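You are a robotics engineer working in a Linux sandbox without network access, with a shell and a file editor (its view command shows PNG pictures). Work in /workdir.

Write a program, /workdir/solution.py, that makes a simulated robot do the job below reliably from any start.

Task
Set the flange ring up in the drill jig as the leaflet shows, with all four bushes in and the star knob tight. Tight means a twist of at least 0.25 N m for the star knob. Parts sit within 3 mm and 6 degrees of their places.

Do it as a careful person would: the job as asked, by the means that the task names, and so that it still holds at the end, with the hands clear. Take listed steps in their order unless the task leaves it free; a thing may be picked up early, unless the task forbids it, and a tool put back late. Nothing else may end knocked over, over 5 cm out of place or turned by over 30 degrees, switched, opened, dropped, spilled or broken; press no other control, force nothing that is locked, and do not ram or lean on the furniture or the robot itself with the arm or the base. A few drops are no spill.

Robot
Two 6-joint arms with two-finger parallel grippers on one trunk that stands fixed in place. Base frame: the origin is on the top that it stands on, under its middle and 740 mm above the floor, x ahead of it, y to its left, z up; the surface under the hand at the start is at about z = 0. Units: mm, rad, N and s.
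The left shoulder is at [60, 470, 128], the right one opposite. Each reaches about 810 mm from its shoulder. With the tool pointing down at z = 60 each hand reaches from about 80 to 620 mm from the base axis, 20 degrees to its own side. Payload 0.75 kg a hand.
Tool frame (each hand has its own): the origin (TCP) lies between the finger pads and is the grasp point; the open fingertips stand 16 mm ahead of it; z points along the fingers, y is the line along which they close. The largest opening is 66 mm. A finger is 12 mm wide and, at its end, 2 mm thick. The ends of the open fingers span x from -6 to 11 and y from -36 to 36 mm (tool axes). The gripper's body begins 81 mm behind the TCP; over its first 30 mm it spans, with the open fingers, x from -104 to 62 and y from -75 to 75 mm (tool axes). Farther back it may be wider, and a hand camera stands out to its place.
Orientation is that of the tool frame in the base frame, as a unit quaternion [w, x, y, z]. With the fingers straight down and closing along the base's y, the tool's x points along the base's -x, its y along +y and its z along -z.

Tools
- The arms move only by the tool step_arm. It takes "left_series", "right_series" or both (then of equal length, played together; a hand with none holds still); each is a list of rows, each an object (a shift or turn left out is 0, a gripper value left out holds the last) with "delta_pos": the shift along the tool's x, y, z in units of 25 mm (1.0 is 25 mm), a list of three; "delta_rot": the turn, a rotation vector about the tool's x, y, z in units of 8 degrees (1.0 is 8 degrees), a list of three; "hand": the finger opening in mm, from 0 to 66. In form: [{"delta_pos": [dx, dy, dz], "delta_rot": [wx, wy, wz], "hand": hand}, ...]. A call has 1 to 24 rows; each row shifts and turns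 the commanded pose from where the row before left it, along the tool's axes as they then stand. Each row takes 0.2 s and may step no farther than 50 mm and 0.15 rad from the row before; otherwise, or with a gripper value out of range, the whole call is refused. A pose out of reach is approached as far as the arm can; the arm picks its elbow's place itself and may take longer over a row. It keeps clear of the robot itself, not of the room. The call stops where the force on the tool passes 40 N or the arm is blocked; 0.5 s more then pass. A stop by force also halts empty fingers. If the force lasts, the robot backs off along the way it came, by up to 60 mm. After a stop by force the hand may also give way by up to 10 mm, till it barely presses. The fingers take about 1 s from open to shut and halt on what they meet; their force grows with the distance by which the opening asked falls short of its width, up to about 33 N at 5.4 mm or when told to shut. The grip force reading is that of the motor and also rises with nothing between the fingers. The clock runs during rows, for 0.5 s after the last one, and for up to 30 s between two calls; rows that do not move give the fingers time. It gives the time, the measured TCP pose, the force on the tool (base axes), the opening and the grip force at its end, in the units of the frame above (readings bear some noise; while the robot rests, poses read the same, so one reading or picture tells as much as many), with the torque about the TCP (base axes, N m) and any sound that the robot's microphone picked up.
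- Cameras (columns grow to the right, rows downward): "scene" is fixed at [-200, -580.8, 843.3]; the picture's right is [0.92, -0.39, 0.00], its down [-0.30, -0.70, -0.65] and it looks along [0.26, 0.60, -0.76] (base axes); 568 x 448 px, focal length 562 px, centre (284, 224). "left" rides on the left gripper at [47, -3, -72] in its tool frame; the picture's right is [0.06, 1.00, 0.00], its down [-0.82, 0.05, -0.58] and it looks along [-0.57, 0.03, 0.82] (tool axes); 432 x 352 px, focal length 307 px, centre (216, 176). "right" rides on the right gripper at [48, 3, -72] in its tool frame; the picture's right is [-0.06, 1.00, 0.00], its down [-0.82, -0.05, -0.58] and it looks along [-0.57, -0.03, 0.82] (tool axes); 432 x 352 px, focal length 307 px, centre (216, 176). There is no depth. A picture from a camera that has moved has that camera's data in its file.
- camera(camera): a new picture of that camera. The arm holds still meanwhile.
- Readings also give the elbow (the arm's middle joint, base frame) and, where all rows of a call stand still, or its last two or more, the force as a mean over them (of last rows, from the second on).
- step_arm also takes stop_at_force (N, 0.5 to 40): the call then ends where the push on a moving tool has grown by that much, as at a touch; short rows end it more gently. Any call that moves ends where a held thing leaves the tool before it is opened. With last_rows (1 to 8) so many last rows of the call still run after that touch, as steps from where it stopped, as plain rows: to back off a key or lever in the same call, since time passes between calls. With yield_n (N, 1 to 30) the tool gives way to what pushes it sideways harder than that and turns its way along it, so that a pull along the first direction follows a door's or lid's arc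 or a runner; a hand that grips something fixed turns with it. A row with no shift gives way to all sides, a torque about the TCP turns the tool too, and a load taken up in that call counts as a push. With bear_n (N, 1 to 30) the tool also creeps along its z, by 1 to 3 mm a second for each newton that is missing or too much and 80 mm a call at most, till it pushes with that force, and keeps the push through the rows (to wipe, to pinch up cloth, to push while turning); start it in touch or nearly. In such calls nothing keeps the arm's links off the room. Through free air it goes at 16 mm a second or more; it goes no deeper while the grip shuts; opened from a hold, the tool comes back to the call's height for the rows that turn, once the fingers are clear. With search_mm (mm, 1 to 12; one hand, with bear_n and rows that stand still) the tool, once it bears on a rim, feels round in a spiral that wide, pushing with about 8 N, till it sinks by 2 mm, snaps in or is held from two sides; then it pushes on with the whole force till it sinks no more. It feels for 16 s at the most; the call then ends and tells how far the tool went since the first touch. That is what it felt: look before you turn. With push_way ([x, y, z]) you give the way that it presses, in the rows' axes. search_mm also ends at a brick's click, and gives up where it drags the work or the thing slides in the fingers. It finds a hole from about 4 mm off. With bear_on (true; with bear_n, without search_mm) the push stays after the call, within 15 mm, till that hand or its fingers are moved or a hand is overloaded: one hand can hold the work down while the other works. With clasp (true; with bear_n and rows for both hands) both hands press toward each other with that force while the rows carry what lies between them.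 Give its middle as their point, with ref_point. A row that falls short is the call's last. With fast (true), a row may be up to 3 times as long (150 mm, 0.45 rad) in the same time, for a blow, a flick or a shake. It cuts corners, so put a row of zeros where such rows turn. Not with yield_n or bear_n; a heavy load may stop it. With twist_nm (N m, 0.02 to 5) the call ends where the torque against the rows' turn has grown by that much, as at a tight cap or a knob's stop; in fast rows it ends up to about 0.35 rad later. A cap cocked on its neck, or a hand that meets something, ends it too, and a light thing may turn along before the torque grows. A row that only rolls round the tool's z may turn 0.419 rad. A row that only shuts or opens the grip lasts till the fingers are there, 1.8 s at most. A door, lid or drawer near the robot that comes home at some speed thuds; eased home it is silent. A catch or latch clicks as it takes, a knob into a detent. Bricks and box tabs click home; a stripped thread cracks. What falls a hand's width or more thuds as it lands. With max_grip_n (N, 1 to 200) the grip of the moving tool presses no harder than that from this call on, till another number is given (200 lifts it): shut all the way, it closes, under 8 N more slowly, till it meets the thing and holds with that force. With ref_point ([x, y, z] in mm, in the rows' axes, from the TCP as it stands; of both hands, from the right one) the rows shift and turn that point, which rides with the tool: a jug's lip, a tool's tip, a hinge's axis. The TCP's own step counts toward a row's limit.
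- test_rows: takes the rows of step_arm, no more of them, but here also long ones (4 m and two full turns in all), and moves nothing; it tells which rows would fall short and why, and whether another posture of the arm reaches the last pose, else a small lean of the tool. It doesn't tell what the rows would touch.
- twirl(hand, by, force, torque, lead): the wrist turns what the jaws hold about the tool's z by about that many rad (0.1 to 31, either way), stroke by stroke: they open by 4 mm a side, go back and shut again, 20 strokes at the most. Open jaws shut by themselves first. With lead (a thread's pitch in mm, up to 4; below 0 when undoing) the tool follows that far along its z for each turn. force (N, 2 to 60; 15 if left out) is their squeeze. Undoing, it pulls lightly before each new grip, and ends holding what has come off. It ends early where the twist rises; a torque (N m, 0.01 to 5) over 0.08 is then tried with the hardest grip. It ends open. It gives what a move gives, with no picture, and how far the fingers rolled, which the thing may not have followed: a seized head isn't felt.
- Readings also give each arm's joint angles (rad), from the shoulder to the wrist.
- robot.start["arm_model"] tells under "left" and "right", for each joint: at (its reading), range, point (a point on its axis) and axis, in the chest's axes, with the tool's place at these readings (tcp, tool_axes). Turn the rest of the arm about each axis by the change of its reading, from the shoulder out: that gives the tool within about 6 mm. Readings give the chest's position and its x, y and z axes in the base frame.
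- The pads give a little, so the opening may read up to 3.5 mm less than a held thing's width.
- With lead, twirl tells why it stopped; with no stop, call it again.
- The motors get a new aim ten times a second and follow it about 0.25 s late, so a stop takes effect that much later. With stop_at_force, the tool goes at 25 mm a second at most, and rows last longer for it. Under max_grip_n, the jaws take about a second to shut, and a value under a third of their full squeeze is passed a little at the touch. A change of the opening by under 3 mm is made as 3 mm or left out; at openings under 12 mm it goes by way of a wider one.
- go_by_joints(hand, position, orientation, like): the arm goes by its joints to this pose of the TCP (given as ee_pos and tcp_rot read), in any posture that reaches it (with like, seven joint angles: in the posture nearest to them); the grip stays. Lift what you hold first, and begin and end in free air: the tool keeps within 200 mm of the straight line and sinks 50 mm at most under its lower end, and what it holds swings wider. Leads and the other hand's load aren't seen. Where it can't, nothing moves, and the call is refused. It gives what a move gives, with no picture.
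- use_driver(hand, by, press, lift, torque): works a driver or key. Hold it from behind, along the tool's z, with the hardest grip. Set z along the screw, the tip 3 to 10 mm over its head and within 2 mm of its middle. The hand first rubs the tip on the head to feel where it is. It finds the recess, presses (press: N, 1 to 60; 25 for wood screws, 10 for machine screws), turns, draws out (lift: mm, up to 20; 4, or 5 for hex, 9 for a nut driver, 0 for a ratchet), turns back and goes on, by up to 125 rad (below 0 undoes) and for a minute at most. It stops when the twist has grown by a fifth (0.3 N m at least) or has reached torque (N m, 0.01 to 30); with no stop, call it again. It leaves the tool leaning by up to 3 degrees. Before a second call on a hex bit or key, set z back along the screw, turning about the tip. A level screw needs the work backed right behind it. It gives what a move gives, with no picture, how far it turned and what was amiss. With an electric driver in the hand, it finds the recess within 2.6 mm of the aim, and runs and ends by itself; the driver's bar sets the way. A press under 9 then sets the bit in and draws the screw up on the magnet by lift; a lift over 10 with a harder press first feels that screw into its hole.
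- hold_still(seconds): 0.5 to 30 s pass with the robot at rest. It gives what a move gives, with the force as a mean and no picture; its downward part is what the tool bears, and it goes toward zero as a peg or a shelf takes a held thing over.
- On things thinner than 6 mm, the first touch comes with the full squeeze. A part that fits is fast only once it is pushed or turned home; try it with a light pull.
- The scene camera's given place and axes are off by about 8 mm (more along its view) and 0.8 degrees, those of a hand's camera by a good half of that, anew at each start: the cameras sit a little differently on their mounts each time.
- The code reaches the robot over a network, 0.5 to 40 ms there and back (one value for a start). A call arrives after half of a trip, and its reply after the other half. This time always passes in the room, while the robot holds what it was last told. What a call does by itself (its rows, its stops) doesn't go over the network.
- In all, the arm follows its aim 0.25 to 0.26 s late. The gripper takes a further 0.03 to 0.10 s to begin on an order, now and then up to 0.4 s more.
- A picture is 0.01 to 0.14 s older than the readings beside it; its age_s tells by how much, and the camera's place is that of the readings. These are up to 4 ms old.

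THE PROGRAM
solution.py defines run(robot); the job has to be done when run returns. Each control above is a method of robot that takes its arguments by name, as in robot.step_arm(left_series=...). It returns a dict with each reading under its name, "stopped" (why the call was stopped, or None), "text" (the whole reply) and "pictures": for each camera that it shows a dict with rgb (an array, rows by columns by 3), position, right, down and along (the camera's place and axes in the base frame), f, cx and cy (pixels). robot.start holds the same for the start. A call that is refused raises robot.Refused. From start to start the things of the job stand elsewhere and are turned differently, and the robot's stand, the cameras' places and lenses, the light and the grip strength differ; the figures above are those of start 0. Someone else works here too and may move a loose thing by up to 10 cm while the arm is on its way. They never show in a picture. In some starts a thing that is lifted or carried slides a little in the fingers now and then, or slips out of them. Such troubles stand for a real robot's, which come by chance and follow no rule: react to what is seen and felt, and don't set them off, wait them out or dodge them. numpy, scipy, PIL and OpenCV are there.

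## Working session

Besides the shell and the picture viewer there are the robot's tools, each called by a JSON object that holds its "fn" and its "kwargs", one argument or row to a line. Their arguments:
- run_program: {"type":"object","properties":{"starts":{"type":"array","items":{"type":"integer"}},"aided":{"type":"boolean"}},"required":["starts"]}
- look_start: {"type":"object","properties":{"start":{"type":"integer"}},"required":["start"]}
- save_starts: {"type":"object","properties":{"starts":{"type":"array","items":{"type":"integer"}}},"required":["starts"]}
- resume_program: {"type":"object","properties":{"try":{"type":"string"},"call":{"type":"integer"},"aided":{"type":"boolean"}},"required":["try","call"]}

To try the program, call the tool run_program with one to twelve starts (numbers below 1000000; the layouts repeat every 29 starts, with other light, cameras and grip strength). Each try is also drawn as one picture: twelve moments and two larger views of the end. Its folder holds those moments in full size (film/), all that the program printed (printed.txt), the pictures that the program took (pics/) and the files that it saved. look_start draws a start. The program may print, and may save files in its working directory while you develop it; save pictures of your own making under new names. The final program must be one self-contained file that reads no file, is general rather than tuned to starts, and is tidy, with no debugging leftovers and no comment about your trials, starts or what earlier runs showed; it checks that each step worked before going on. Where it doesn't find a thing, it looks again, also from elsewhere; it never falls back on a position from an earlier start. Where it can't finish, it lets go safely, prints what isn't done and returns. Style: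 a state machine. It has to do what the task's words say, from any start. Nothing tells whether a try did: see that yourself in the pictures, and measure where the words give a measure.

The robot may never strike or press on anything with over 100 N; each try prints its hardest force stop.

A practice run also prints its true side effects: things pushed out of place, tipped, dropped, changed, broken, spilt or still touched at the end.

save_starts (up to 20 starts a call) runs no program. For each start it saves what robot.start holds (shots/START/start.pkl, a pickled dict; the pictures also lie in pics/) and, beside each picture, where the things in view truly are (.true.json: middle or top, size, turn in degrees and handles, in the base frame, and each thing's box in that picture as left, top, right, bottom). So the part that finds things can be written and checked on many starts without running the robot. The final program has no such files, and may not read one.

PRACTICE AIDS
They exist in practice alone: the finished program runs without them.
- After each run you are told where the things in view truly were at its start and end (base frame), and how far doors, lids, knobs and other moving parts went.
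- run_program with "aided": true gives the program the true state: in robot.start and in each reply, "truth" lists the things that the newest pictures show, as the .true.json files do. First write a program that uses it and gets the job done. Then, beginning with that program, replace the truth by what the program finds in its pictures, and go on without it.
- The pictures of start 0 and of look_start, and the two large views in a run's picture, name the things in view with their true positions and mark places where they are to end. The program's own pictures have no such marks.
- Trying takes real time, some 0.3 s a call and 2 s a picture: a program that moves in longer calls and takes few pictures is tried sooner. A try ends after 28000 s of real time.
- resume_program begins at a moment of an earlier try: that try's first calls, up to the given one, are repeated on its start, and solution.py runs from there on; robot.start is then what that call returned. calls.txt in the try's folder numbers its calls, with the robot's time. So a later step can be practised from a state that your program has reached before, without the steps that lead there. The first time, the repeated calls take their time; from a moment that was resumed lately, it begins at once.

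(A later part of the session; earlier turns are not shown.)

```bash
cd /workdir; cat src/5_job.py
```

```text
# ---------------------------------------------------------------- the job

@dataclass
class Grasp:
    """How a part is held."""
    width: float              # between the shut fingers
    pinch: float              # height in the part at which the fingers press
    depth: float              # how far the fingertips go past that
    weight: float = 0.0
    offset: float = 0.0       # of the fingertips from the part's axis
    let_go: float = 0.0       # height over the seat at which the fingers run out of room
    spins: tuple = (0,)       # turns of the hand about its own axis, in degrees
    play: float = 4.0         # by how much the shut fingers may fall short of the width

    @property
    def opening(self):
        return self.width + 12

    @property
    def loosened(self):
        return self.width + (6 if self.offset else 8)

    def pose(self, turn, lean, spin=0.0):
        """The grip frame in the part's frame; a hand that leans reaches less deep."""
        return (level_pose(z=self.pinch, yaw=turn) @ make_pose((0, self.offset, 0), rot_y(lean))
                @ POINTING_DOWN @ level_pose(z=self.depth - 2.9 * abs(np.sin(2 * lean)), yaw=spin))


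@dataclass
class Step:
    """One part and where it goes."""
    part: Body
    grasp: Grasp
    carrier: Body             # None for the bench
    seat: np.ndarray          # in the carrier's frame
    entry: float = 0.0        # height over the seat at which the part meets its guide
    done: bool = False

    @property
    def goal(self):
        return self.carrier.pose @ self.seat if self.carrier else self.seat

    @property
    def let_go(self):
        return self.grasp.let_go if self.carrier else 0.0

    @property
    def keyed(self):
        return self.carrier is not None and self.part.shape.period > np.pi

    @property
    def seated(self):
        miss = inverse(self.goal) @ self.part.pose
        return (np.hypot(*miss[:2, 3]) < 3 and miss[2, 3] < 1.5 and tilt_of(miss) * self.part.shape.radius < 2.5
                and (not self.keyed or abs(yaw_of(miss)) < 5 * DEG))


LOOKOUTS = [(170, 170, 200, -95), (330, 250, 220, -175), (-30, 250, 220, 0), (250, 330, 230, -120),
            (60, 120, 220, 40), (300, 150, 220, 160), (170, 60, 220, -90), (260, 300, 230, 80)]
JIG_VIEWS = [(40, 70, 150, -125), (-30, 80, 140, -50)]
PARKING = (270, 400, 200, -20)
TURNS = np.arange(0, 360, 10) * DEG
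LEANS = np.arange(-170, 181, 10) * DEG
THREAD_PITCH, THREAD_LENGTH = 1.5, 8.0
KNOB_TORQUE = 0.48            # as read in N m, with the wrist's own friction
PEDESTAL_SWEEP = 128          # how far from a shoulder a part has to be to rise freely
MOST_TRIES, MOST_STROKES = 16, 30


def slack_for(body, across, up, tilt_deg, yaw_deg):
    return spread(across, up, tilt_deg, yaw_deg if body.shape.period else 0)


class Job:
    """The state machine: each state is a method that returns the next one."""

    def __init__(self, robot):
        self.robot = robot
        self.jig, plate = Body("jig base", jig_shape()), Body("bush plate", plate_shape())
        boss, ring = Body("centring boss", boss_shape()), Body("flange ring", flange_shape())
        collar, knob = Body("thrust collar", collar_shape()), Body("star knob", knob_shape())
        buttons = [Body(f"rest button {number}", button_shape()) for number in (1, 2, 3)]
        bushes = [Body(f"drill bush {number}", bush_shape()) for number in (1, 2, 3, 4)]
        self.stands = {Body("bush stand", stand_shape(4)): bushes, Body("button stand", stand_shape(3)): buttons}
        self.loose = [self.jig, plate, ring, knob, collar, *self.stands, boss]
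        self.steps = [
            *(Step(button, Grasp(16, 6, 3.5), self.jig, level_pose(x, y, JIG_TOP), 10)
              for button, (x, y) in zip(buttons, BUTTON_HOLES)),
            Step(boss, Grasp(24, 39, 8, weight=2), self.jig, level_pose(z=JIG_TOP), 78),
            Step(ring, Grasp(22, 11, 4, weight=6, offset=40, let_go=8, spins=(0, 180)), self.jig, level_pose(z=28), 14),
            Step(plate, Grasp(35, 20, 5, weight=3), self.jig, level_pose(z=44), 22),
            *(Step(bush, Grasp(18, 7, 4), plate, level_pose(x, y, PLATE_TOP), 11)
              for bush, (x, y) in zip(bushes, BUSH_HOLES)),
            Step(collar, Grasp(36, 6.5, 3.5), self.jig, level_pose(z=72), 22),
            Step(knob, Grasp(46.5, 19, 6), self.jig, level_pose(z=84 + THREAD_LENGTH), 2),
        ]
        rigs = [HandRig(side, robot.start) for side in ("left", "right")]
        self.belief = Belief(rigs, [*self.loose, *buttons, *bushes])
        for stand, pegs in self.stands.items():
            for peg, x in zip(pegs, stand_slots(len(pegs))):
                self.belief.place(peg, stand, level_pose(x, 0, STAND_TOP), spread(0.6, 0.1, 0.3, 0))
        self.arms = [Arm(robot, rig, self.belief) for rig in rigs]
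        self.arm = None
        self.step = self.steps[0]
        self.tries = Counter()
        self.hold = None              # the planned grip frame, in the part's frame
        self.turn = 0.0               # of the part about its axis, from the seat's own heading
        self.lost, self.last_seen = None, {}
        self.strokes, self.tight = 0, False

    def run(self):
        endings = {self.give_up: self.put_down, self.put_down: self.withdraw, self.withdraw: self.report}
        state = self.survey
        while state:
            try:
                state = state()
            except (Stopped, self.robot.Refused):
                state = endings.get(state) or self.retry(self.recover)

    # ------------------------------------------------------------ helpers

    @property
    def part(self):
        return self.step.part

    @property
    def holding(self):
        return self.part.parent is self.arm.rig and 3 < self.arm.gap < self.step.grasp.width + 3

    def retry(self, state):
        self.tries[self.part] += 1
        return state if self.tries[self.part] <= MOST_TRIES else self.give_up

    def lose(self, body):
        """Forget where a body is and go to seek it."""
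        if body.known:
            self.last_seen[body] = body.pose[:3, 3]
        self.lost = body
        body.parent = body.local = None
        return self.retry(self.search)

    def mirrored(self, x, y, z, yaw_deg):
        """A pose given for the left hand, for the hand in use."""
        sign = np.sign(self.arm.rig.shoulder[1])
        return hand_pose(x, sign * y, z, sign * yaw_deg * DEG)

    def use(self, arm):
        if self.arm not in (None, arm):
            self.arm.travel(self.mirrored(*PARKING), TRAVEL_HEIGHT + 10)
        self.arm = arm

    def look(self):
        """Take a picture and correct the arm's errors by what it shows of the jig."""
        view = self.arm.look()
        if self.jig.known:
            self.belief.track(view, self.jig, spread(3, 0, 0, 2))
            for step in self.steps:
                if step.done:
                    self.belief.track(view, step.part)
        return view

    def arm_near(self, point):
        return self.arms[int(point[1] < 0)]

    def views_of(self, point, height, count):
        """Pictures of a place from so many sides, taken by an arm that reaches it well."""
        x, y, z = point
        if abs(y) > 80:
            self.use(self.arm_near(point))
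        spots = [(level, yaw) for level in (height, height + 35) for yaw in TURNS]
        poses = [hand_pose(x, y, level, yaw) @ level_pose(0.45 * (level - z)) for level, yaw in spots]
        levels, yaws = np.transpose(spots)
        costs = [self.arm.awkwardness(pose, OPEN, self.obstacles()) for pose in poses] + (levels - height) / 8
        while count and costs.min() < UNFIT:
            best = costs.argmin()
            costs[best] = UNFIT
            if self.arm.can_reach([poses[best]], OPEN):
                costs[abs(wrap(yaws - yaws[best])) < 65 * DEG] = UNFIT
                count -= 1
                self.arm.travel(poses[best], TRAVEL_HEIGHT, OPEN)
                yield self.look()

    def search_views(self):
        """Pictures round the lost body's last place, from the lookouts, and of places where it may have shown in part."""
        body, hints = self.lost, {}
        if body in self.last_seen:
            yield from self.views_of(self.last_seen[body] * (1, 1, 0), 170, 4)
        for arm, lookout in itertools.product(sorted(self.arms, key=lambda arm: arm is not self.arm), LOOKOUTS):
            self.use(arm)
            arm.travel(self.mirrored(*lookout), TRAVEL_HEIGHT, OPEN)
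            view = self.look()
            yield view
            for pose in candidates(view, body.shape, 1) if body in self.loose else ():
                if self.belief.room_for(body, pose).mean() > 0:
                    hints[tuple(pose[:2, 3] // 70)] = pose[:3, 3]
        for place in hints.values():
            yield from self.views_of(place, 200, 3)

    def confirm(self, body, pose):
        """Look at a supposed place of a body from close by and from several sides; tell whether it is there."""
        body.local = None
        views = list(self.views_of(pose[:3, 3], pose[2, 3] + 60 + body.shape.radius, 3))
        return bool(views) and self.belief.settle(views, body, pose)

    def look_at_held(self):
        """Follow the part as it shifts in the fingers. The smaller it is, the less its outline tells of a slight tilt."""
        part = self.part
        slack = slack_for(part, 2.5, 2.5, part.shape.radius / 9, 5)
        self.belief.loosen(part, slack / 12)
        self.belief.track(self.look(), part, slack, slack_for(part, 2.5, 2.5, 15, 5))

    def suppose_seated(self, turn):
        step = self.step
        deviations = slack_for(self.part, 0.5, 0.4, 0.4, 0.5 if step.keyed else 15) * (1 if step.carrier else 3)
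        self.belief.place(self.part, step.carrier, step.seat @ level_pose(yaw=turn), deviations)

    def obstacles(self, but=None):
        return [(body.shape, body.pose) for body in self.belief.others(but)]

    def grip_for(self, height):
        """The hand's pose with the held part at this height over its seat."""
        return raised(self.step.goal, height) @ level_pose(yaw=self.turn) @ inverse(self.part.local)

    def seat_costs(self, arm, holds):
        """Awkwardness of each hold at the seat. A finger inside the ring may brush the stud."""
        step, obstacles = self.step, self.obstacles(but=self.part)
        goal = raised(step.goal, step.let_go)
        return np.array([arm.awkwardness(goal @ level_pose(*hold[:2, 3] * step.let_go / 27) @ hold,
                                         step.grasp.loosened, obstacles) for hold in holds])

    def ways_to_hold(self):
        """Arms and holds that suit both the part's place and its seat, the handiest first."""
        step, grasp, pose, obstacles = self.step, self.step.grasp, self.part.pose, self.obstacles()
        turns = TURNS + np.arctan2(pose[2, 1], pose[2, 0])
        leans = [lean for lean in LEANS if all(abs(abs(lean) - tilt_of(end)) < 1 for end in (pose, step.goal))]
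        ways = []
        for arm, lean, spin in itertools.product(self.arms, leans, grasp.spins):
            holds = [grasp.pose(turn, lean, spin * DEG) for turn in turns]
            costs = np.array([arm.awkwardness(pose @ hold, grasp.opening, obstacles) for hold in holds])
            if costs.min() < UNFIT:
                at_seat = self.seat_costs(arm, holds)
                costs = costs + (at_seat if step.keyed else at_seat.min()) + (arm is not self.arm)
                ways += [way for way in zip(costs, [arm] * len(holds), holds) if way[0] < UNFIT]
        return [way[1:] for way in sorted(ways, key=lambda way: way[0])]

    def choose_turn(self):
        """Settle how the part is to be turned on its seat; tell whether there is a way."""
        step = self.step
        turns = np.zeros(1) if step.keyed else TURNS - yaw_of(self.hold)
        holds = [level_pose(yaw=turn) @ self.hold for turn in turns]
        costs = self.seat_costs(self.arm, holds)
        for index in np.argsort(costs)[:6]:
            if costs[index] < UNFIT and self.arm.can_reach([step.goal @ holds[index]], step.grasp.loosened):
                self.turn = turns[index]
                return True
        return False

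    def steps_to_free_spot(self, grasp, tilt):
        """Steps that lay the part, so tilted, where it can be taken well."""
        part, obstacles = self.part, self.obstacles(but=self.part)
        next_hold = next(step.grasp for step in self.steps if step.part is part).pose(0, max(tilt - 50 * DEG, 0))
        arm = self.arm if self.holding else self.arm_near(part.pose[:3, 3])
        places = np.mgrid[90:271:36, 100:321:44, 5:6].reshape(3, -1).T * (1, np.sign(arm.rig.shoulder[1]), 1)
        rooms = np.minimum(distance_to(self.belief.others(part), places), [room_clearance(place[None]) for place in places])
        spots = [[level_pose(x, y, part.shape.depth(tilt), yaw) @ make_pose(rotation=rot_y(-tilt))
                  for x, y, _ in places[rooms >= min(1.5 * part.shape.radius + 25, rooms.max())]] for yaw in TURNS[::3]]

        def cost(spot):
            return arm.awkwardness(spot @ next_hold, OPEN, obstacles)

        return [Step(part, grasp, None, spot) for spot in sorted((min(row, key=cost) for row in spots), key=cost)[:6]]

    def ways_on(self):
        """The open step; then detours that turn the part; at last ones that only get it out of a corner."""
        step, shape, tilt = self.step, self.part.shape, tilt_of(self.part.pose)
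        yield step
        yield from self.steps_to_free_spot(step.grasp, np.pi / 2 if tilt > 1 else 0)
        length = shape.height + shape.depth(0)
        size = min(np.hypot(length, 2 * shape.radius), OPEN - 12)
        anyhow = Grasp(size, shape.height - length / 2, 6, step.grasp.weight, spins=range(0, 180, 30), play=size - 5)
        yield from self.steps_to_free_spot(anyhow, tilt)[::2]

    def way_in(self):
        """The hand's poses on its way to the part: aside for a free view, just clear of the part, and round it."""
        grasp, grip = self.step.grasp, self.part.pose @ self.hold
        clear = self.part.shape.height - grasp.pinch + grasp.depth + 8
        return [raised(grip @ level_pose(aside, 0, -back), (8 + aside) * np.hypot(*grip[:2, 2]))
                for back, aside in ((clear + 40, 20), (clear, 0))] + [grip]

    def way_out(self):
        """The hand's poses that lift the part; one that would catch on a pedestal is first drawn away from it."""
        start, part = self.arm.grip, self.part
        offsets = transform(part.pose, part.shape.edges[:, :3]) - self.arm_near(part.pose[:3, 3]).rig.shoulder
        nearest = min(offsets[:, :2], key=np.linalg.norm)
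        shift = nearest * (PEDESTAL_SWEEP / np.linalg.norm(nearest) - 1)
        if shift @ nearest < 0:
            return straight(start, raised(start, 40), 10)
        aside = level_pose(*shift, 5) @ start
        return straight(start, aside, 6) + straight(aside, raised(aside, 35), 10)

    def knob_stroke(self):
        """The hand's pose on the knob from which it can turn farthest, and by how much."""
        arm, obstacles = self.arm, self.obstacles(but=self.part)
        x, y, z = self.part.pose[:3, 3]
        rolls = np.arange(140, -141, -10) * DEG
        grips = [level_pose(x, y, z) @ self.step.grasp.pose(arm.outward(x, y) + roll, 0) @ level_pose(FINGERTIPS[0, 3])
                 for roll in rolls]
        runs = itertools.groupby(grips, key=lambda grip: arm.awkwardness(grip, OPEN, obstacles) < UNFIT
                                 and room_clearance(transform(grip, hand_points(OPEN))) > 12)
        longest = max((list(run) for free, run in runs if free), key=len, default=grips[10:19])
        return longest[0], (len(longest) - 1) * 10 * DEG

    # ------------------------------------------------------------ states

    def survey(self):
        """Find the things, and let each arm learn its errors from views of the jig."""
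        for arm in self.arms:
            fingers = Body("fingers", fingers_shape(arm.gap))
            fingers.parent, fingers.local = arm.rig, np.eye(4)
            self.belief.track(View(self.robot.start["pictures"][arm.side], arm.rig, arm.gap), fingers)
        inner, outer = sorted(self.arms, key=lambda arm: abs(arm.grip[1, 3]))
        self.use(outer)
        for arm in (inner, outer):
            self.use(arm)
            calibrated = False
            for lookout in LOOKOUTS[:3]:
                arm.travel(self.mirrored(*lookout), TRAVEL_HEIGHT)
                view = self.look()
                for body in self.loose:
                    if not body.known:
                        self.belief.detect(view, body)
                if self.jig.known and not calibrated:
                    calibrated = True
                    for offset in JIG_VIEWS:
                        arm.travel(level_pose(*self.jig.pose[:2, 3]) @ self.mirrored(*offset), TRAVEL_HEIGHT)
                        self.look()
        return self.choose

    def choose(self):
        """Take up the first step of the leaflet that is still open."""
        self.step = next((step for step in self.steps if not step.done), self.steps[-1])
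        for body in (self.jig, self.part.parent, self.part):
            if body is not None and not body.known:
                return self.lose(body)
        if not self.step.done:
            return self.plan
        return self.inspect if self.tight else self.tighten

    def search(self):
        """Seek the lost body, first round where it was last, then all over the bench."""
        body, leads, doubted = self.lost, [], []

        def near(pose, other):
            return np.linalg.norm((pose - other)[:2, 3]) < 15

        def promise(lead):
            return lead[0] + sum(merit - 0.25 for merit, pose in leads if near(pose, lead[1]))

        for count, view in enumerate(self.search_views()):
            if body in self.loose and self.belief.detect(view, body):
                if body is not self.part or self.confirm(body, body.pose):
                    return self.choose
            elif body is self.part:
                leads += [(match.merit, view.camera @ match.pose)
                          for match in itertools.islice(self.belief.sightings(view, body), int(100 / body.shape.radius) + 1)]
                leads = [(merit, pose) for merit, pose in leads
                         if merit > 0.27 and not any(near(pose, other) for other in doubted)]
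                best = max(leads, key=promise, default=None)
                if best and promise(best) > max(0.95 - 0.1 * count, 0.5):
                    if self.confirm(body, best[1]):
                        return self.choose
                    doubted.append(best[1])
        return self.give_up

    def plan(self):
        """Choose arm and hold. If none suits both ends, the part is first laid down elsewhere."""
        if self.step.seated:
            self.suppose_seated(yaw_of(inverse(self.step.goal) @ self.part.pose))
            self.step.done = True
            return self.choose
        for self.step in self.ways_on():
            opening = self.step.grasp.opening
            for arm, self.hold in self.ways_to_hold()[:30]:
                if arm.awkwardness(self.way_in()[0], OPEN, self.obstacles()) < UNFIT:
                    self.use(arm)
                    if arm.can_reach(self.way_in(), opening) and self.choose_turn():
                        return self.approach if self.step.carrier else self.retry(self.approach)
        return self.lose(self.part)

    def approach(self):
        """Bring the open fingers over the part, looking at it twice on the way."""
        arm, part = self.arm, self.part
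        base = part.parent if part.parent in self.stands else part
        slack = slack_for(base, 12, 0, 0, 8) if tilt_of(base.pose) < 0.1 else slack_for(base, 2, 2, 2, 2)
        arm.travel(self.way_in()[0], TRAVEL_HEIGHT, OPEN)
        self.belief.loosen(base, slack / 5)
        for last in (False, True):
            view = self.look()
            if not self.belief.track(view, base, slack):
                return self.lose(base)
            if base is not part and not self.belief.track(view, part):
                return self.lose(part if self.tries[part] else base)
            if not last:
                arm.slide_to(self.way_in()[1], opening=self.step.grasp.opening)
        return self.pick

    def pick(self):
        arm, part, grasp = self.arm, self.part, self.step.grasp
        grip = part.pose @ self.hold
        if abs((inverse(grip) @ arm.grip)[1, 3]) > 4:
            return self.retry(self.plan)
        gripped = arm.lower(grip, 8) < 3.5
        if gripped:
            arm.trim(grip, 1.0)
            arm.set_fingers(0)
            gripped = -grasp.play < arm.gap - grasp.width < 2.5
        if not gripped:
            arm.shunned.append(grip)
            arm.set_fingers(grasp.opening)
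            return self.retry(self.choose)
        self.belief.place(part, arm.rig, inverse(arm.grip) @ part.pose, slack_for(part, 1, 0.7, part.shape.radius / 25, 2))
        arm.load = grasp.weight * (FINGERTIPS @ part.local)[:, 3]
        arm.follow(self.way_out())
        return self.carry

    def carry(self):
        arm, step = self.arm, self.step
        self.look_at_held()
        if not self.holding:
            return self.retry(self.recover)
        self.choose_turn()
        over_stud = STUD_TOP - step.goal[2, 3]
        height = step.entry + 20 if step.seat[:2, 3].any() else over_stud + 18
        upright = POINTING_DOWN @ self.part.local
        hanging = self.part.shape.depth(tilt_of(upright)) - upright[2, 3]
        arm.travel(self.grip_for(height), max(self.grip_for(over_stud)[2, 3], STUD_TOP + hanging) + 25, step=30)
        return self.align

    def align(self):
        """Steer the part, as it is seen in the fingers, to just over its guide."""
        for above in (12, 4):
            self.look_at_held()
            self.arm.slide_to(self.grip_for(self.step.entry + above), 8)
        self.look_at_held()
        self.arm.trim(self.grip_for(self.step.entry + 4), 0.6)
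        return self.insert if self.holding else self.retry(self.recover)

    def insert(self):
        """Lower the part into its guide and on to its seat; back out if it doesn't go."""
        arm, step = self.arm, self.step
        end = step.let_go - 1
        for number, height in enumerate([*np.arange(step.entry - 7, end + 2, -max(step.entry / 3, 8)), end]):
            grip = make_pose(self.grip_for(height)[:3, 3], arm.grip[:3, :3])
            if arm.lower(grip, 8 if number else 3) > 3 and step.carrier and arm.coax(grip) > 5:
                arm.shunned.append(grip)
                arm.slide_to(raised(arm.grip, step.entry + 12 - height), 8)
                return self.retry(self.carry if self.tries[self.part] % 2 else self.align)
        return self.release

    def release(self):
        arm = self.arm
        self.last_seen[self.part] = arm.grip[:3, 3]
        arm.unload()
        arm.set_fingers(self.step.grasp.loosened)
        arm.slide_to(raised(arm.grip, 45), 12)
        return self.verify

    def verify(self):
        """See that the part sits on its seat, from other sides too if one picture leaves a doubt."""
        part, matches = self.part, []
        self.suppose_seated(self.turn)
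        views = itertools.chain([self.look()], self.views_of(self.step.goal[:3, 3], TRAVEL_HEIGHT, 2))
        for view, enough in zip(views, (0.55, 0.48, 0.43)):
            match = self.belief.match(view, part)
            matches.append(match)
            if match.convincing and sum(each.share * (each.quality - enough) for each in matches) > 0:
                self.belief.absorb(part, match)
                self.step.done = True
                return self.choose
        part.local = None
        return self.lose(part)

    def tighten(self):
        """Turn the knob by one stroke: briskly while it runs free, by feel once it bears."""
        self.use(self.arm_near(self.jig.pose[:3, 3]))
        arm, knob = self.arm, self.part
        self.strokes += 1
        if self.strokes > MOST_STROKES:
            return self.give_up
        grip, sweep = self.knob_stroke()
        if np.linalg.norm((arm.grip - grip)[:3, 3]) > 9 or not arm.aim_is_sure:
            arm.travel(raised(grip, 25), TRAVEL_HEIGHT, OPEN)
            self.look()
            grip, sweep = self.knob_stroke()
        arm.travel(grip, 0)
        self.look()
        arm.trim(self.knob_stroke()[0], 1.0)
        arm.set_fingers(self.step.grasp.width - 9)
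        if abs(arm.gap - self.step.grasp.width) > 4:
            arm.set_fingers(OPEN)
            self.step.done = False
            return self.lose(knob)
        arm.play([arm.pressing_aim((0, 0, -3))])
        first, turned = arm.rig.joints[5], 0.0
        while turned < sweep - 0.1 and not self.tight:
            arm.roll(0.1)
            self.tight = arm.twist >= KNOB_TORQUE
            if arm.twist < 0.17:
                with suppress(Stopped):
                    arm.roll(sweep - turned - 0.1, twist_nm=0.15)
            turned = max(arm.rig.joints[5] - first, turned + 0.05)
        arm.unload()
        arm.set_fingers(self.step.grasp.opening)
        knob.local = knob.local @ level_pose(z=-THREAD_PITCH * turned / (2 * np.pi), yaw=-turned)
        self.belief.loosen(knob, spread(0.1, 0.3, 0.1, 6))
        return self.choose

    def inspect(self):
        """See from two sides that the knob is down on the collar and no bush has left its hole."""
        self.belief.loosen(self.part, spread(0, 1, 0, 0))
        votes = Counter()
        for view in self.views_of(self.step.goal[:3, 3], TRAVEL_HEIGHT + 30, 3):
            for step in self.steps:
                match = self.belief.match(view, step.part)
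                votes[step.part] += 2 if match.convincing else -int(match.share > 0.7)
        for step in self.steps:
            if votes[step.part] < -1:
                self.step, step.done = step, False
                return self.lose(step.part)
        self.tight = self.part.local[2, 3] < self.step.seat[2, 3] - THREAD_LENGTH + 3
        return self.withdraw if self.tight else self.retry(self.tighten)

    def recover(self):
        """Go on after a move that was stopped, or after the part has left the fingers."""
        arm = self.arm
        if self.holding:
            arm.shunned.append(arm.grip)
            return self.carry
        if self.part.parent is not arm.rig:
            arm.shunned.append(arm.grip)
            return self.choose
        self.last_seen[self.part] = arm.grip[:3, 3]
        self.part.parent = self.part.local = None
        arm.unload()
        arm.set_fingers(self.step.grasp.loosened)
        arm.travel(raised(arm.grip, max(TRAVEL_HEIGHT - arm.grip[2, 3], 0)), TRAVEL_HEIGHT)
        return self.verify

    def give_up(self):
        """Bring what is still held over a free spot."""
        if not self.holding:
            return self.withdraw
        self.step = self.steps_to_free_spot(self.step.grasp, tilt_of(self.step.seat))[0]
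        self.choose_turn()
        self.arm.travel(self.grip_for(10), TRAVEL_HEIGHT + 20, step=30)
        return self.put_down

    def put_down(self):
        """Lower the held part till it rests on something, and let go."""
        arm = self.arm
        for _ in range(25):
            if arm.lower(raised(arm.grip, -6), 4) > 3:
                break
        arm.unload()
        arm.set_fingers(self.step.grasp.opening)
        return self.withdraw

    def withdraw(self):
        self.use(None)
        return self.report

    def report(self):
        missing = [step.part.name + " in its place" for step in self.steps if not step.done]
        missing += [] if self.tight else ["star knob tight"]
        print("Not done: " + ", ".join(missing) if missing else "The flange ring is set up and the star knob is tight.")


def run(robot):
    Job(robot).run()
```

```bash
cd /workdir; cat src/3_belief.py
```

```text
# ---------------------------------------------------------------- arm geometry

WORK_X, WORK_Y = (-130, 450), (-520, 520)      # the part of the bench that the hands can serve
UPPER_ARM, UPPER_ARM_LEAN = np.hypot(300, 59.55), np.arctan2(59.55, 300)
FOREARM, HAND_LENGTH = 300.0, 199.7
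LONGEST_REACH = UPPER_ARM + FOREARM - 8
FINGERTIPS = make_pose((2.8, 0, 17))           # the grip frame, in the tool frame
POINTING_DOWN = make_pose(rotation=np.diag([-1.0, 1, -1]))


def tool_pose(shoulder, joints):
    waist = rot_z(joints[0])
    elbow = shoulder + waist @ rot_y(joints[1] + UPPER_ARM_LEAN)[:, 2] * UPPER_ARM
    forearm = waist @ rot_y(joints[1] + joints[2] - np.pi / 2)
    hand = forearm @ rot_x(joints[3]) @ rot_y(joints[4]) @ rot_x(joints[5])
    return make_pose(elbow + forearm[:, 0] * FOREARM + hand[:, 0] * HAND_LENGTH, hand @ rot_y(np.pi / 2))


def joint_angles(shoulder, tool):
    """Joints for a tool pose; one that is too far off is drawn in at the same height."""
    wrist = tool[:3, 3] - tool[:3, 2] * HAND_LENGTH - shoulder
    out = min(np.hypot(*wrist[:2]), np.sqrt(max(LONGEST_REACH ** 2 - wrist[2] ** 2, 1)))
    span = np.clip(np.hypot(out, wrist[2]), 50, LONGEST_REACH)
    waist = np.arctan2(wrist[1], wrist[0])
    lift = np.arctan2(out, wrist[2]) - np.arccos((UPPER_ARM ** 2 + span ** 2 - FOREARM ** 2) / (2 * UPPER_ARM * span))
    bend = np.arccos((span ** 2 - UPPER_ARM ** 2 - FOREARM ** 2) / (2 * UPPER_ARM * FOREARM))
    hand = (rot_z(waist) @ rot_y(lift + bend - np.pi / 2)).T @ tool[:3, :3] @ rot_y(-np.pi / 2)
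    return np.array([waist, lift - UPPER_ARM_LEAN, bend + UPPER_ARM_LEAN, np.arctan2(hand[1, 0], -hand[2, 0]),
                     np.arccos(np.clip(hand[0, 0], -1, 1)), np.arctan2(hand[0, 1], hand[0, 2])])


def read_tool(reply, side):
    w, x, y, z = reply[side + "_tcp_rot"]
    return make_pose(reply[side + "_ee_pos"], Rotation.from_quat([x, y, z, w]).as_matrix())


# ---------------------------------------------------------------- what is known

CAMERA_DOUBT = np.diag(spread(0.8, 0.8, 0.5, 0.5) ** 2)      # between pictures from different sides


class HandRig:
    """An arm with its camera, and the errors that lie between its readings and the truth."""

    MOUNT, JOINTS, FOOT, SAG, LOCAL = slice(0, 6), slice(6, 12), slice(12, 18), slice(18, 20), slice(20, 26)
    prior = np.r_[spread(4, 5, 0.35, 0.35), np.array([1.3, 0.8, 0.8, 3.5, 1.5, 2.5]) * DEG,
                  spread(3, 3, 0.5, 0.1), 0.4 * DEG, 0.6 * DEG, spread(0.5, 0.5, 0.12, 0.12)]

    def __init__(self, side, start):
        self.name = side
        self.errors = np.zeros(len(self.prior))
        self.bench_tint = None
        self.shoulder = np.add(start["arm_model"][side]["point"][1], np.round(start["chest position"]))
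        tool = read_tool(start, side)
        self.joints = joint_angles(self.shoulder, tool)
        self.stated_mount = inverse(tool) @ stated_camera_pose(start["pictures"][side])

    def correct(self, change):
        self.errors = self.errors + change

    def grip(self, errors, joints=None):
        """True pose of the fingertips for the joints' readings."""
        joints = self.joints if joints is None else joints
        forearm_out = np.sin(joints[1] + joints[2])
        true = joints + errors[self.JOINTS]
        true[1:3] += errors[self.SAG] * (2 * np.sin(joints[1] + UPPER_ARM_LEAN) + forearm_out - 1.5, forearm_out)
        foot = make_pose(self.shoulder) @ from_twist(errors[self.FOOT])
        return foot @ tool_pose(np.zeros(3), true) @ FINGERTIPS @ from_twist(errors[self.LOCAL])

    def mount(self, errors):
        """True pose of the camera in the grip frame."""
        return inverse(FINGERTIPS) @ self.stated_mount @ from_twist(errors[self.MOUNT])

    def camera(self, errors):
        return self.grip(errors) @ self.mount(errors)

    def joints_for(self, grip):
        """The readings at which the fingertips truly have this pose."""
        tool = grip @ inverse(FINGERTIPS)
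        for _ in range(4):
            joints = joint_angles(self.shoulder, tool)
            tool = grip @ inverse(self.grip(self.errors, joints)) @ tool_pose(self.shoulder, joints)
        return joint_angles(self.shoulder, tool)


class Body:
    """A thing in the room. Its pose is given in its parent: a body, a hand, or None for the bench."""

    prior = np.zeros(6)

    def __init__(self, name, shape):
        self.name, self.shape = name, shape
        self.parent = self.local = None

    def correct(self, change):
        if self.local is not None:
            self.local = self.local @ from_twist(change)

    @property
    def known(self):
        return self.local is not None and (not isinstance(self.parent, Body) or self.parent.known)

    @property
    def pose(self):
        if isinstance(self.parent, HandRig):
            return self.parent.grip(self.parent.errors) @ self.local
        return self.local if self.parent is None else self.parent.pose @ self.local


def distance_to(bodies, points):
    gaps = [body.shape.distance(transform(inverse(body.pose), points)) for body in bodies]
    return np.min(gaps, axis=0, initial=np.inf)


def best_first(matches):
    return sorted(matches, key=lambda match: -match.merit)


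def pose_slopes(function, errors):
    """A pose that depends on the errors, and its twist for a change of each of them."""
    pose = function(errors)
    changes = inverse(pose) @ np.array([function(errors + step) for step in np.eye(len(errors)) * 1e-6]) / 1e-6
    return pose, changes[:, [0, 1, 2, 2, 0, 1], [3, 3, 3, 1, 2, 0]].T


class Belief:
    """Kalman filter over the rigs' errors and the bodies' poses."""

    def __init__(self, rigs, bodies):
        self.bodies = bodies
        members = [*rigs, *bodies]
        ends = np.cumsum([len(member.prior) for member in members])
        self.span = {member: slice(end - len(member.prior), end) for member, end in zip(members, ends)}
        self.covariance = np.diag(np.concatenate([member.prior for member in members]) ** 2)

    def fade(self, span, keep, deviations):
        self.covariance[span] *= keep
        self.covariance[:, span] *= keep
        self.covariance[span, span] += np.diag(deviations ** 2)

    def place(self, body, parent, local, deviations):
        body.parent, body.local = parent, local
        self.fade(self.span[body], 0, deviations)

    def loosen(self, body, deviations):
        self.fade(self.span[body], 1, deviations)

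    def move_arm(self, rig, joints):
        """Take new readings; the error that is peculiar to a posture fades with the way gone."""
        way = np.abs(joints - rig.joints) @ (400, 400, 400, 200, 200, 30)
        keep = np.exp(-way / 200)
        rig.joints = joints
        rig.errors[rig.LOCAL] *= keep
        end = self.span[rig].stop
        self.fade(slice(end - 6, end), keep, rig.prior[rig.LOCAL] * np.sqrt(1 - keep ** 2))

    def in_camera(self, rig, body):
        """The body's pose in the camera's frame, and its twist for a change of the state."""
        slopes = np.zeros((6, len(self.covariance)))
        pose, link = np.eye(4), body
        while isinstance(link, Body):
            if link in self.span:
                slopes[:, self.span[link]] = adjoint(inverse(pose))
            pose, link = link.local @ pose, link.parent
        if link is not None and link is not rig:
            pose = link.grip(link.errors) @ pose
        camera, camera_slopes = pose_slopes(rig.mount if link is rig else rig.camera, rig.errors)
        pose = inverse(camera) @ pose
        slopes[:, self.span[rig]] = -adjoint(inverse(pose)) @ camera_slopes
        return pose, slopes

    def others(self, body):
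        return [other for other in self.bodies if other.known and other is not body]

    def blockers(self, camera, body, pose):
        """The shapes that may hide a body at this pose, with their poses in the camera's frame."""
        return [(other.shape, inverse(camera) @ other.pose) for other in self.others(body)
                if np.linalg.norm((other.pose - pose)[:2, 3]) < 200]

    def match(self, view, body, slack=None):
        """Fit a body to a picture; `slack` is added to what is believed about its place."""
        pose, slopes = self.in_camera(view.rig, body)
        covariance = slopes @ self.covariance @ slopes.T
        if slack is not None:
            covariance = covariance + np.diag(slack ** 2)
        return Match(view, body.shape, pose, covariance, self.blockers(view.camera, body, body.pose))

    def absorb(self, body, match):
        """Correct everything by one fit."""
        rig, total = match.view.rig, np.zeros(len(self.covariance))
        for _ in range(3):
            pose, slopes = self.in_camera(rig, body)
            linked = self.covariance @ slopes.T
            gain = linked @ np.linalg.inv(np.eye(6) + match.information @ slopes @ linked)
            miss = to_twist(inverse(pose) @ match.pose) + slopes @ total
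            change = gain @ (match.information @ miss + match.pull) - total
            total += change
            for member, span in self.span.items():
                member.correct(change[span])
        self.covariance -= gain @ match.information @ linked.T
        self.covariance = (self.covariance + self.covariance.T) / 2
        match.view.camera = rig.camera(rig.errors)

    def track(self, view, body, *slacks):
        """Correct by a body that shows where it is believed to be, or has shifted; a second slack takes more proof."""
        match, needed = self.match(view, body), np.zeros(6)
        for slack, proof in zip(slacks, (0.04, 0.12)):
            shifted = self.match(view, body, slack)
            if shifted.convincing and shifted.quality > match.quality * match.convincing + proof:
                match, needed = shifted, slack
        if match.convincing:
            self.loosen(body, needed)
            self.absorb(body, match)
        return match.convincing

    def detect(self, view, body):
        """Seek a body anywhere on the bench in this picture; tell whether it was found."""
        shape, before = body.shape, (body.parent, body.local, self.covariance.copy())
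        deviations = spread(4, 0.05, 0.05, 8 if shape.period else 0)
        turns = {2 * np.pi: (0, np.pi), 2 * np.pi / 5: (0, 24 * DEG, 48 * DEG)}.get(shape.period, (0,))
        middle = make_pose(shape.patches[0][1].mean(0) * (1, 1, 0))
        fits = []
        for pose, turn in itertools.product(candidates(view, shape), turns):
            self.place(body, None, pose @ middle @ level_pose(yaw=turn) @ inverse(middle), deviations)
            guess, slopes = self.in_camera(view.rig, body)
            doubt = np.sqrt(np.diag(slopes @ self.covariance @ slopes.T))
            doubt[[0, 1, 5]] = deviations[[0, 1, 5]] + np.r_[doubt[2], doubt[2], 0] * 0.5
            match = Match(view, shape, guess, np.diag(doubt ** 2), self.blockers(view.camera, body, pose))
            colours = view.colour_scores(shape, match.pose[None], unseen=0.3)
            if match.support > 0.7 and match.share > 0.55 and colours.min() > 0.35:
                fits.append((match.support + match.colours.mean(), body.local, match))
        if not fits:
            body.parent, body.local, self.covariance = before
            return False
        _, pose, match = max(fits, key=lambda fit: fit[0])
        self.place(body, None, pose, spread(60, 0.05, 0.05, 30 if shape.period else 0))
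        self.absorb(body, match)
        return True

    def room_for(self, body, pose):
        """How far the core of a body at this pose would stay from the bench, the robot and other bodies."""
        core = transform(pose, body.shape.core)
        return np.minimum(distance_to(self.others(body), core), min(core[:, 2].min(), room_clearance(core)) + 2)

    def sightings(self, view, body):
        """Fits, however tilted and on whatever they rest, to the patches of a picture that may be a body."""
        shape, eye, to_camera = body.shape, view.camera[:3, 3], inverse(view.camera)
        covariance = np.diag(spread(2 + shape.radius / 4, 2 + shape.radius / 4, 9, 12 * bool(shape.period)) ** 2)
        twins = [other for other in self.others(body) if other.shape.radius == shape.radius]
        for ray in view.blobs(shape.material, shape.radius):
            points = eye + ray * (np.arange(eye[2], 0, -2)[:, None] - eye[2]) / ray[2]
            if min(room_clearance(points), distance_to(twins, points).min()) < 1:
                continue
            middle = points[np.argmax(np.minimum(distance_to(self.others(body), points), points[:, 2]) < shape.height / 2)]
            blockers = self.blockers(view.camera, body, make_pose(middle))
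            guesses = [to_camera @ make_pose(middle, attitude) @ level_pose(z=-shape.height / 3)
                       for tilt in shape.tilts for attitude in shape.attitudes(tilt)]
            rough = best_first(Match(view, shape, guess, covariance, [], reaches=(2,)) for guess in guesses)
            yield best_first(Match(view, shape, match.pose, covariance / 4, blockers) for match in rough[:5])[0]

    def resting_poses(self, body, middle):
        """For each way in which a body may rest with its middle about there, its poses."""
        shape = body.shape
        columns = [np.linspace(point, point * (1, 1, 0), 200) for point in middle + ring_points(6, 3, 6)]
        floors = {round(max(column[distance_to(self.others(body), column) < 0.5, 2], default=0) / 2) * 2 for column in columns}
        for floor, tilt in itertools.product(floors, shape.tilts):
            yield [make_pose((*middle[:2] - attitude[:2, 2] * shape.height / 2, floor + shape.depth(tilt)), attitude)
                   for attitude in shape.attitudes(tilt)]
        holes = [other.pose @ hole for other in self.others(body) for hole in other.shape.holes]
        yield from ([hole] for hole in holes if np.linalg.norm(hole[:2, 3] - middle[:2]) < 12)

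    def fit_to_views(self, views, body, guesses, deviations):
        """How well a pose near one of the guesses suits all pictures, and that pose. Deviations in bench axes."""
        def fit(view, pose, covariance, **options):
            return Match(view, body.shape, inverse(view.camera) @ pose, covariance + CAMERA_DOUBT,
                         self.blockers(view.camera, body, pose), **options)

        def prior(pose):
            turned = adjoint(make_pose(rotation=pose[:3, :3].T)) * deviations
            return turned @ turned.T

        fits = []
        for pose in sorted(guesses, key=lambda pose: -fit(views[0], pose, prior(pose), reaches=(2,)).merit)[:3]:
            covariance = prior(pose)
            for view in views:
                match = fit(view, pose, covariance)
                pose = view.camera @ match.pose
                covariance = np.linalg.inv(np.linalg.inv(covariance + CAMERA_DOUBT) + match.information)
            matches = [fit(view, pose, 0, reaches=(4, 2)) for view in views]
            shares = np.array([match.share for match in matches])
            fits.append((shares @ [match.merit for match in matches] / max(shares.sum(), 1.5), pose))
        return max(fits, key=lambda fit: fit[0])

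    def settle(self, views, body, sighting):
        """Work out from close pictures how a sighted body lies; tell whether it is there at all."""
        middle = transform(sighting, (0, 0, body.shape.height / 2))
        fits = [self.fit_to_views(views, body, poses, spread(4, 0.5, 0.7, 12)) for poses in self.resting_poses(body, middle)]
        merit, pose = self.fit_to_views(views, body, [sighting], spread(5, 5, 10, 10))
        if self.room_for(body, pose).min() > -3:
            fits.append((0.85 * merit, pose))
        merit, pose = max(fits, key=lambda fit: fit[0])
        if merit > 0.28 and self.room_for(body, pose).mean() > -1:
            self.place(body, None, pose, spread(1.5, 1.5, 0.7, 3 * bool(body.shape.period)))
        return body.known
```

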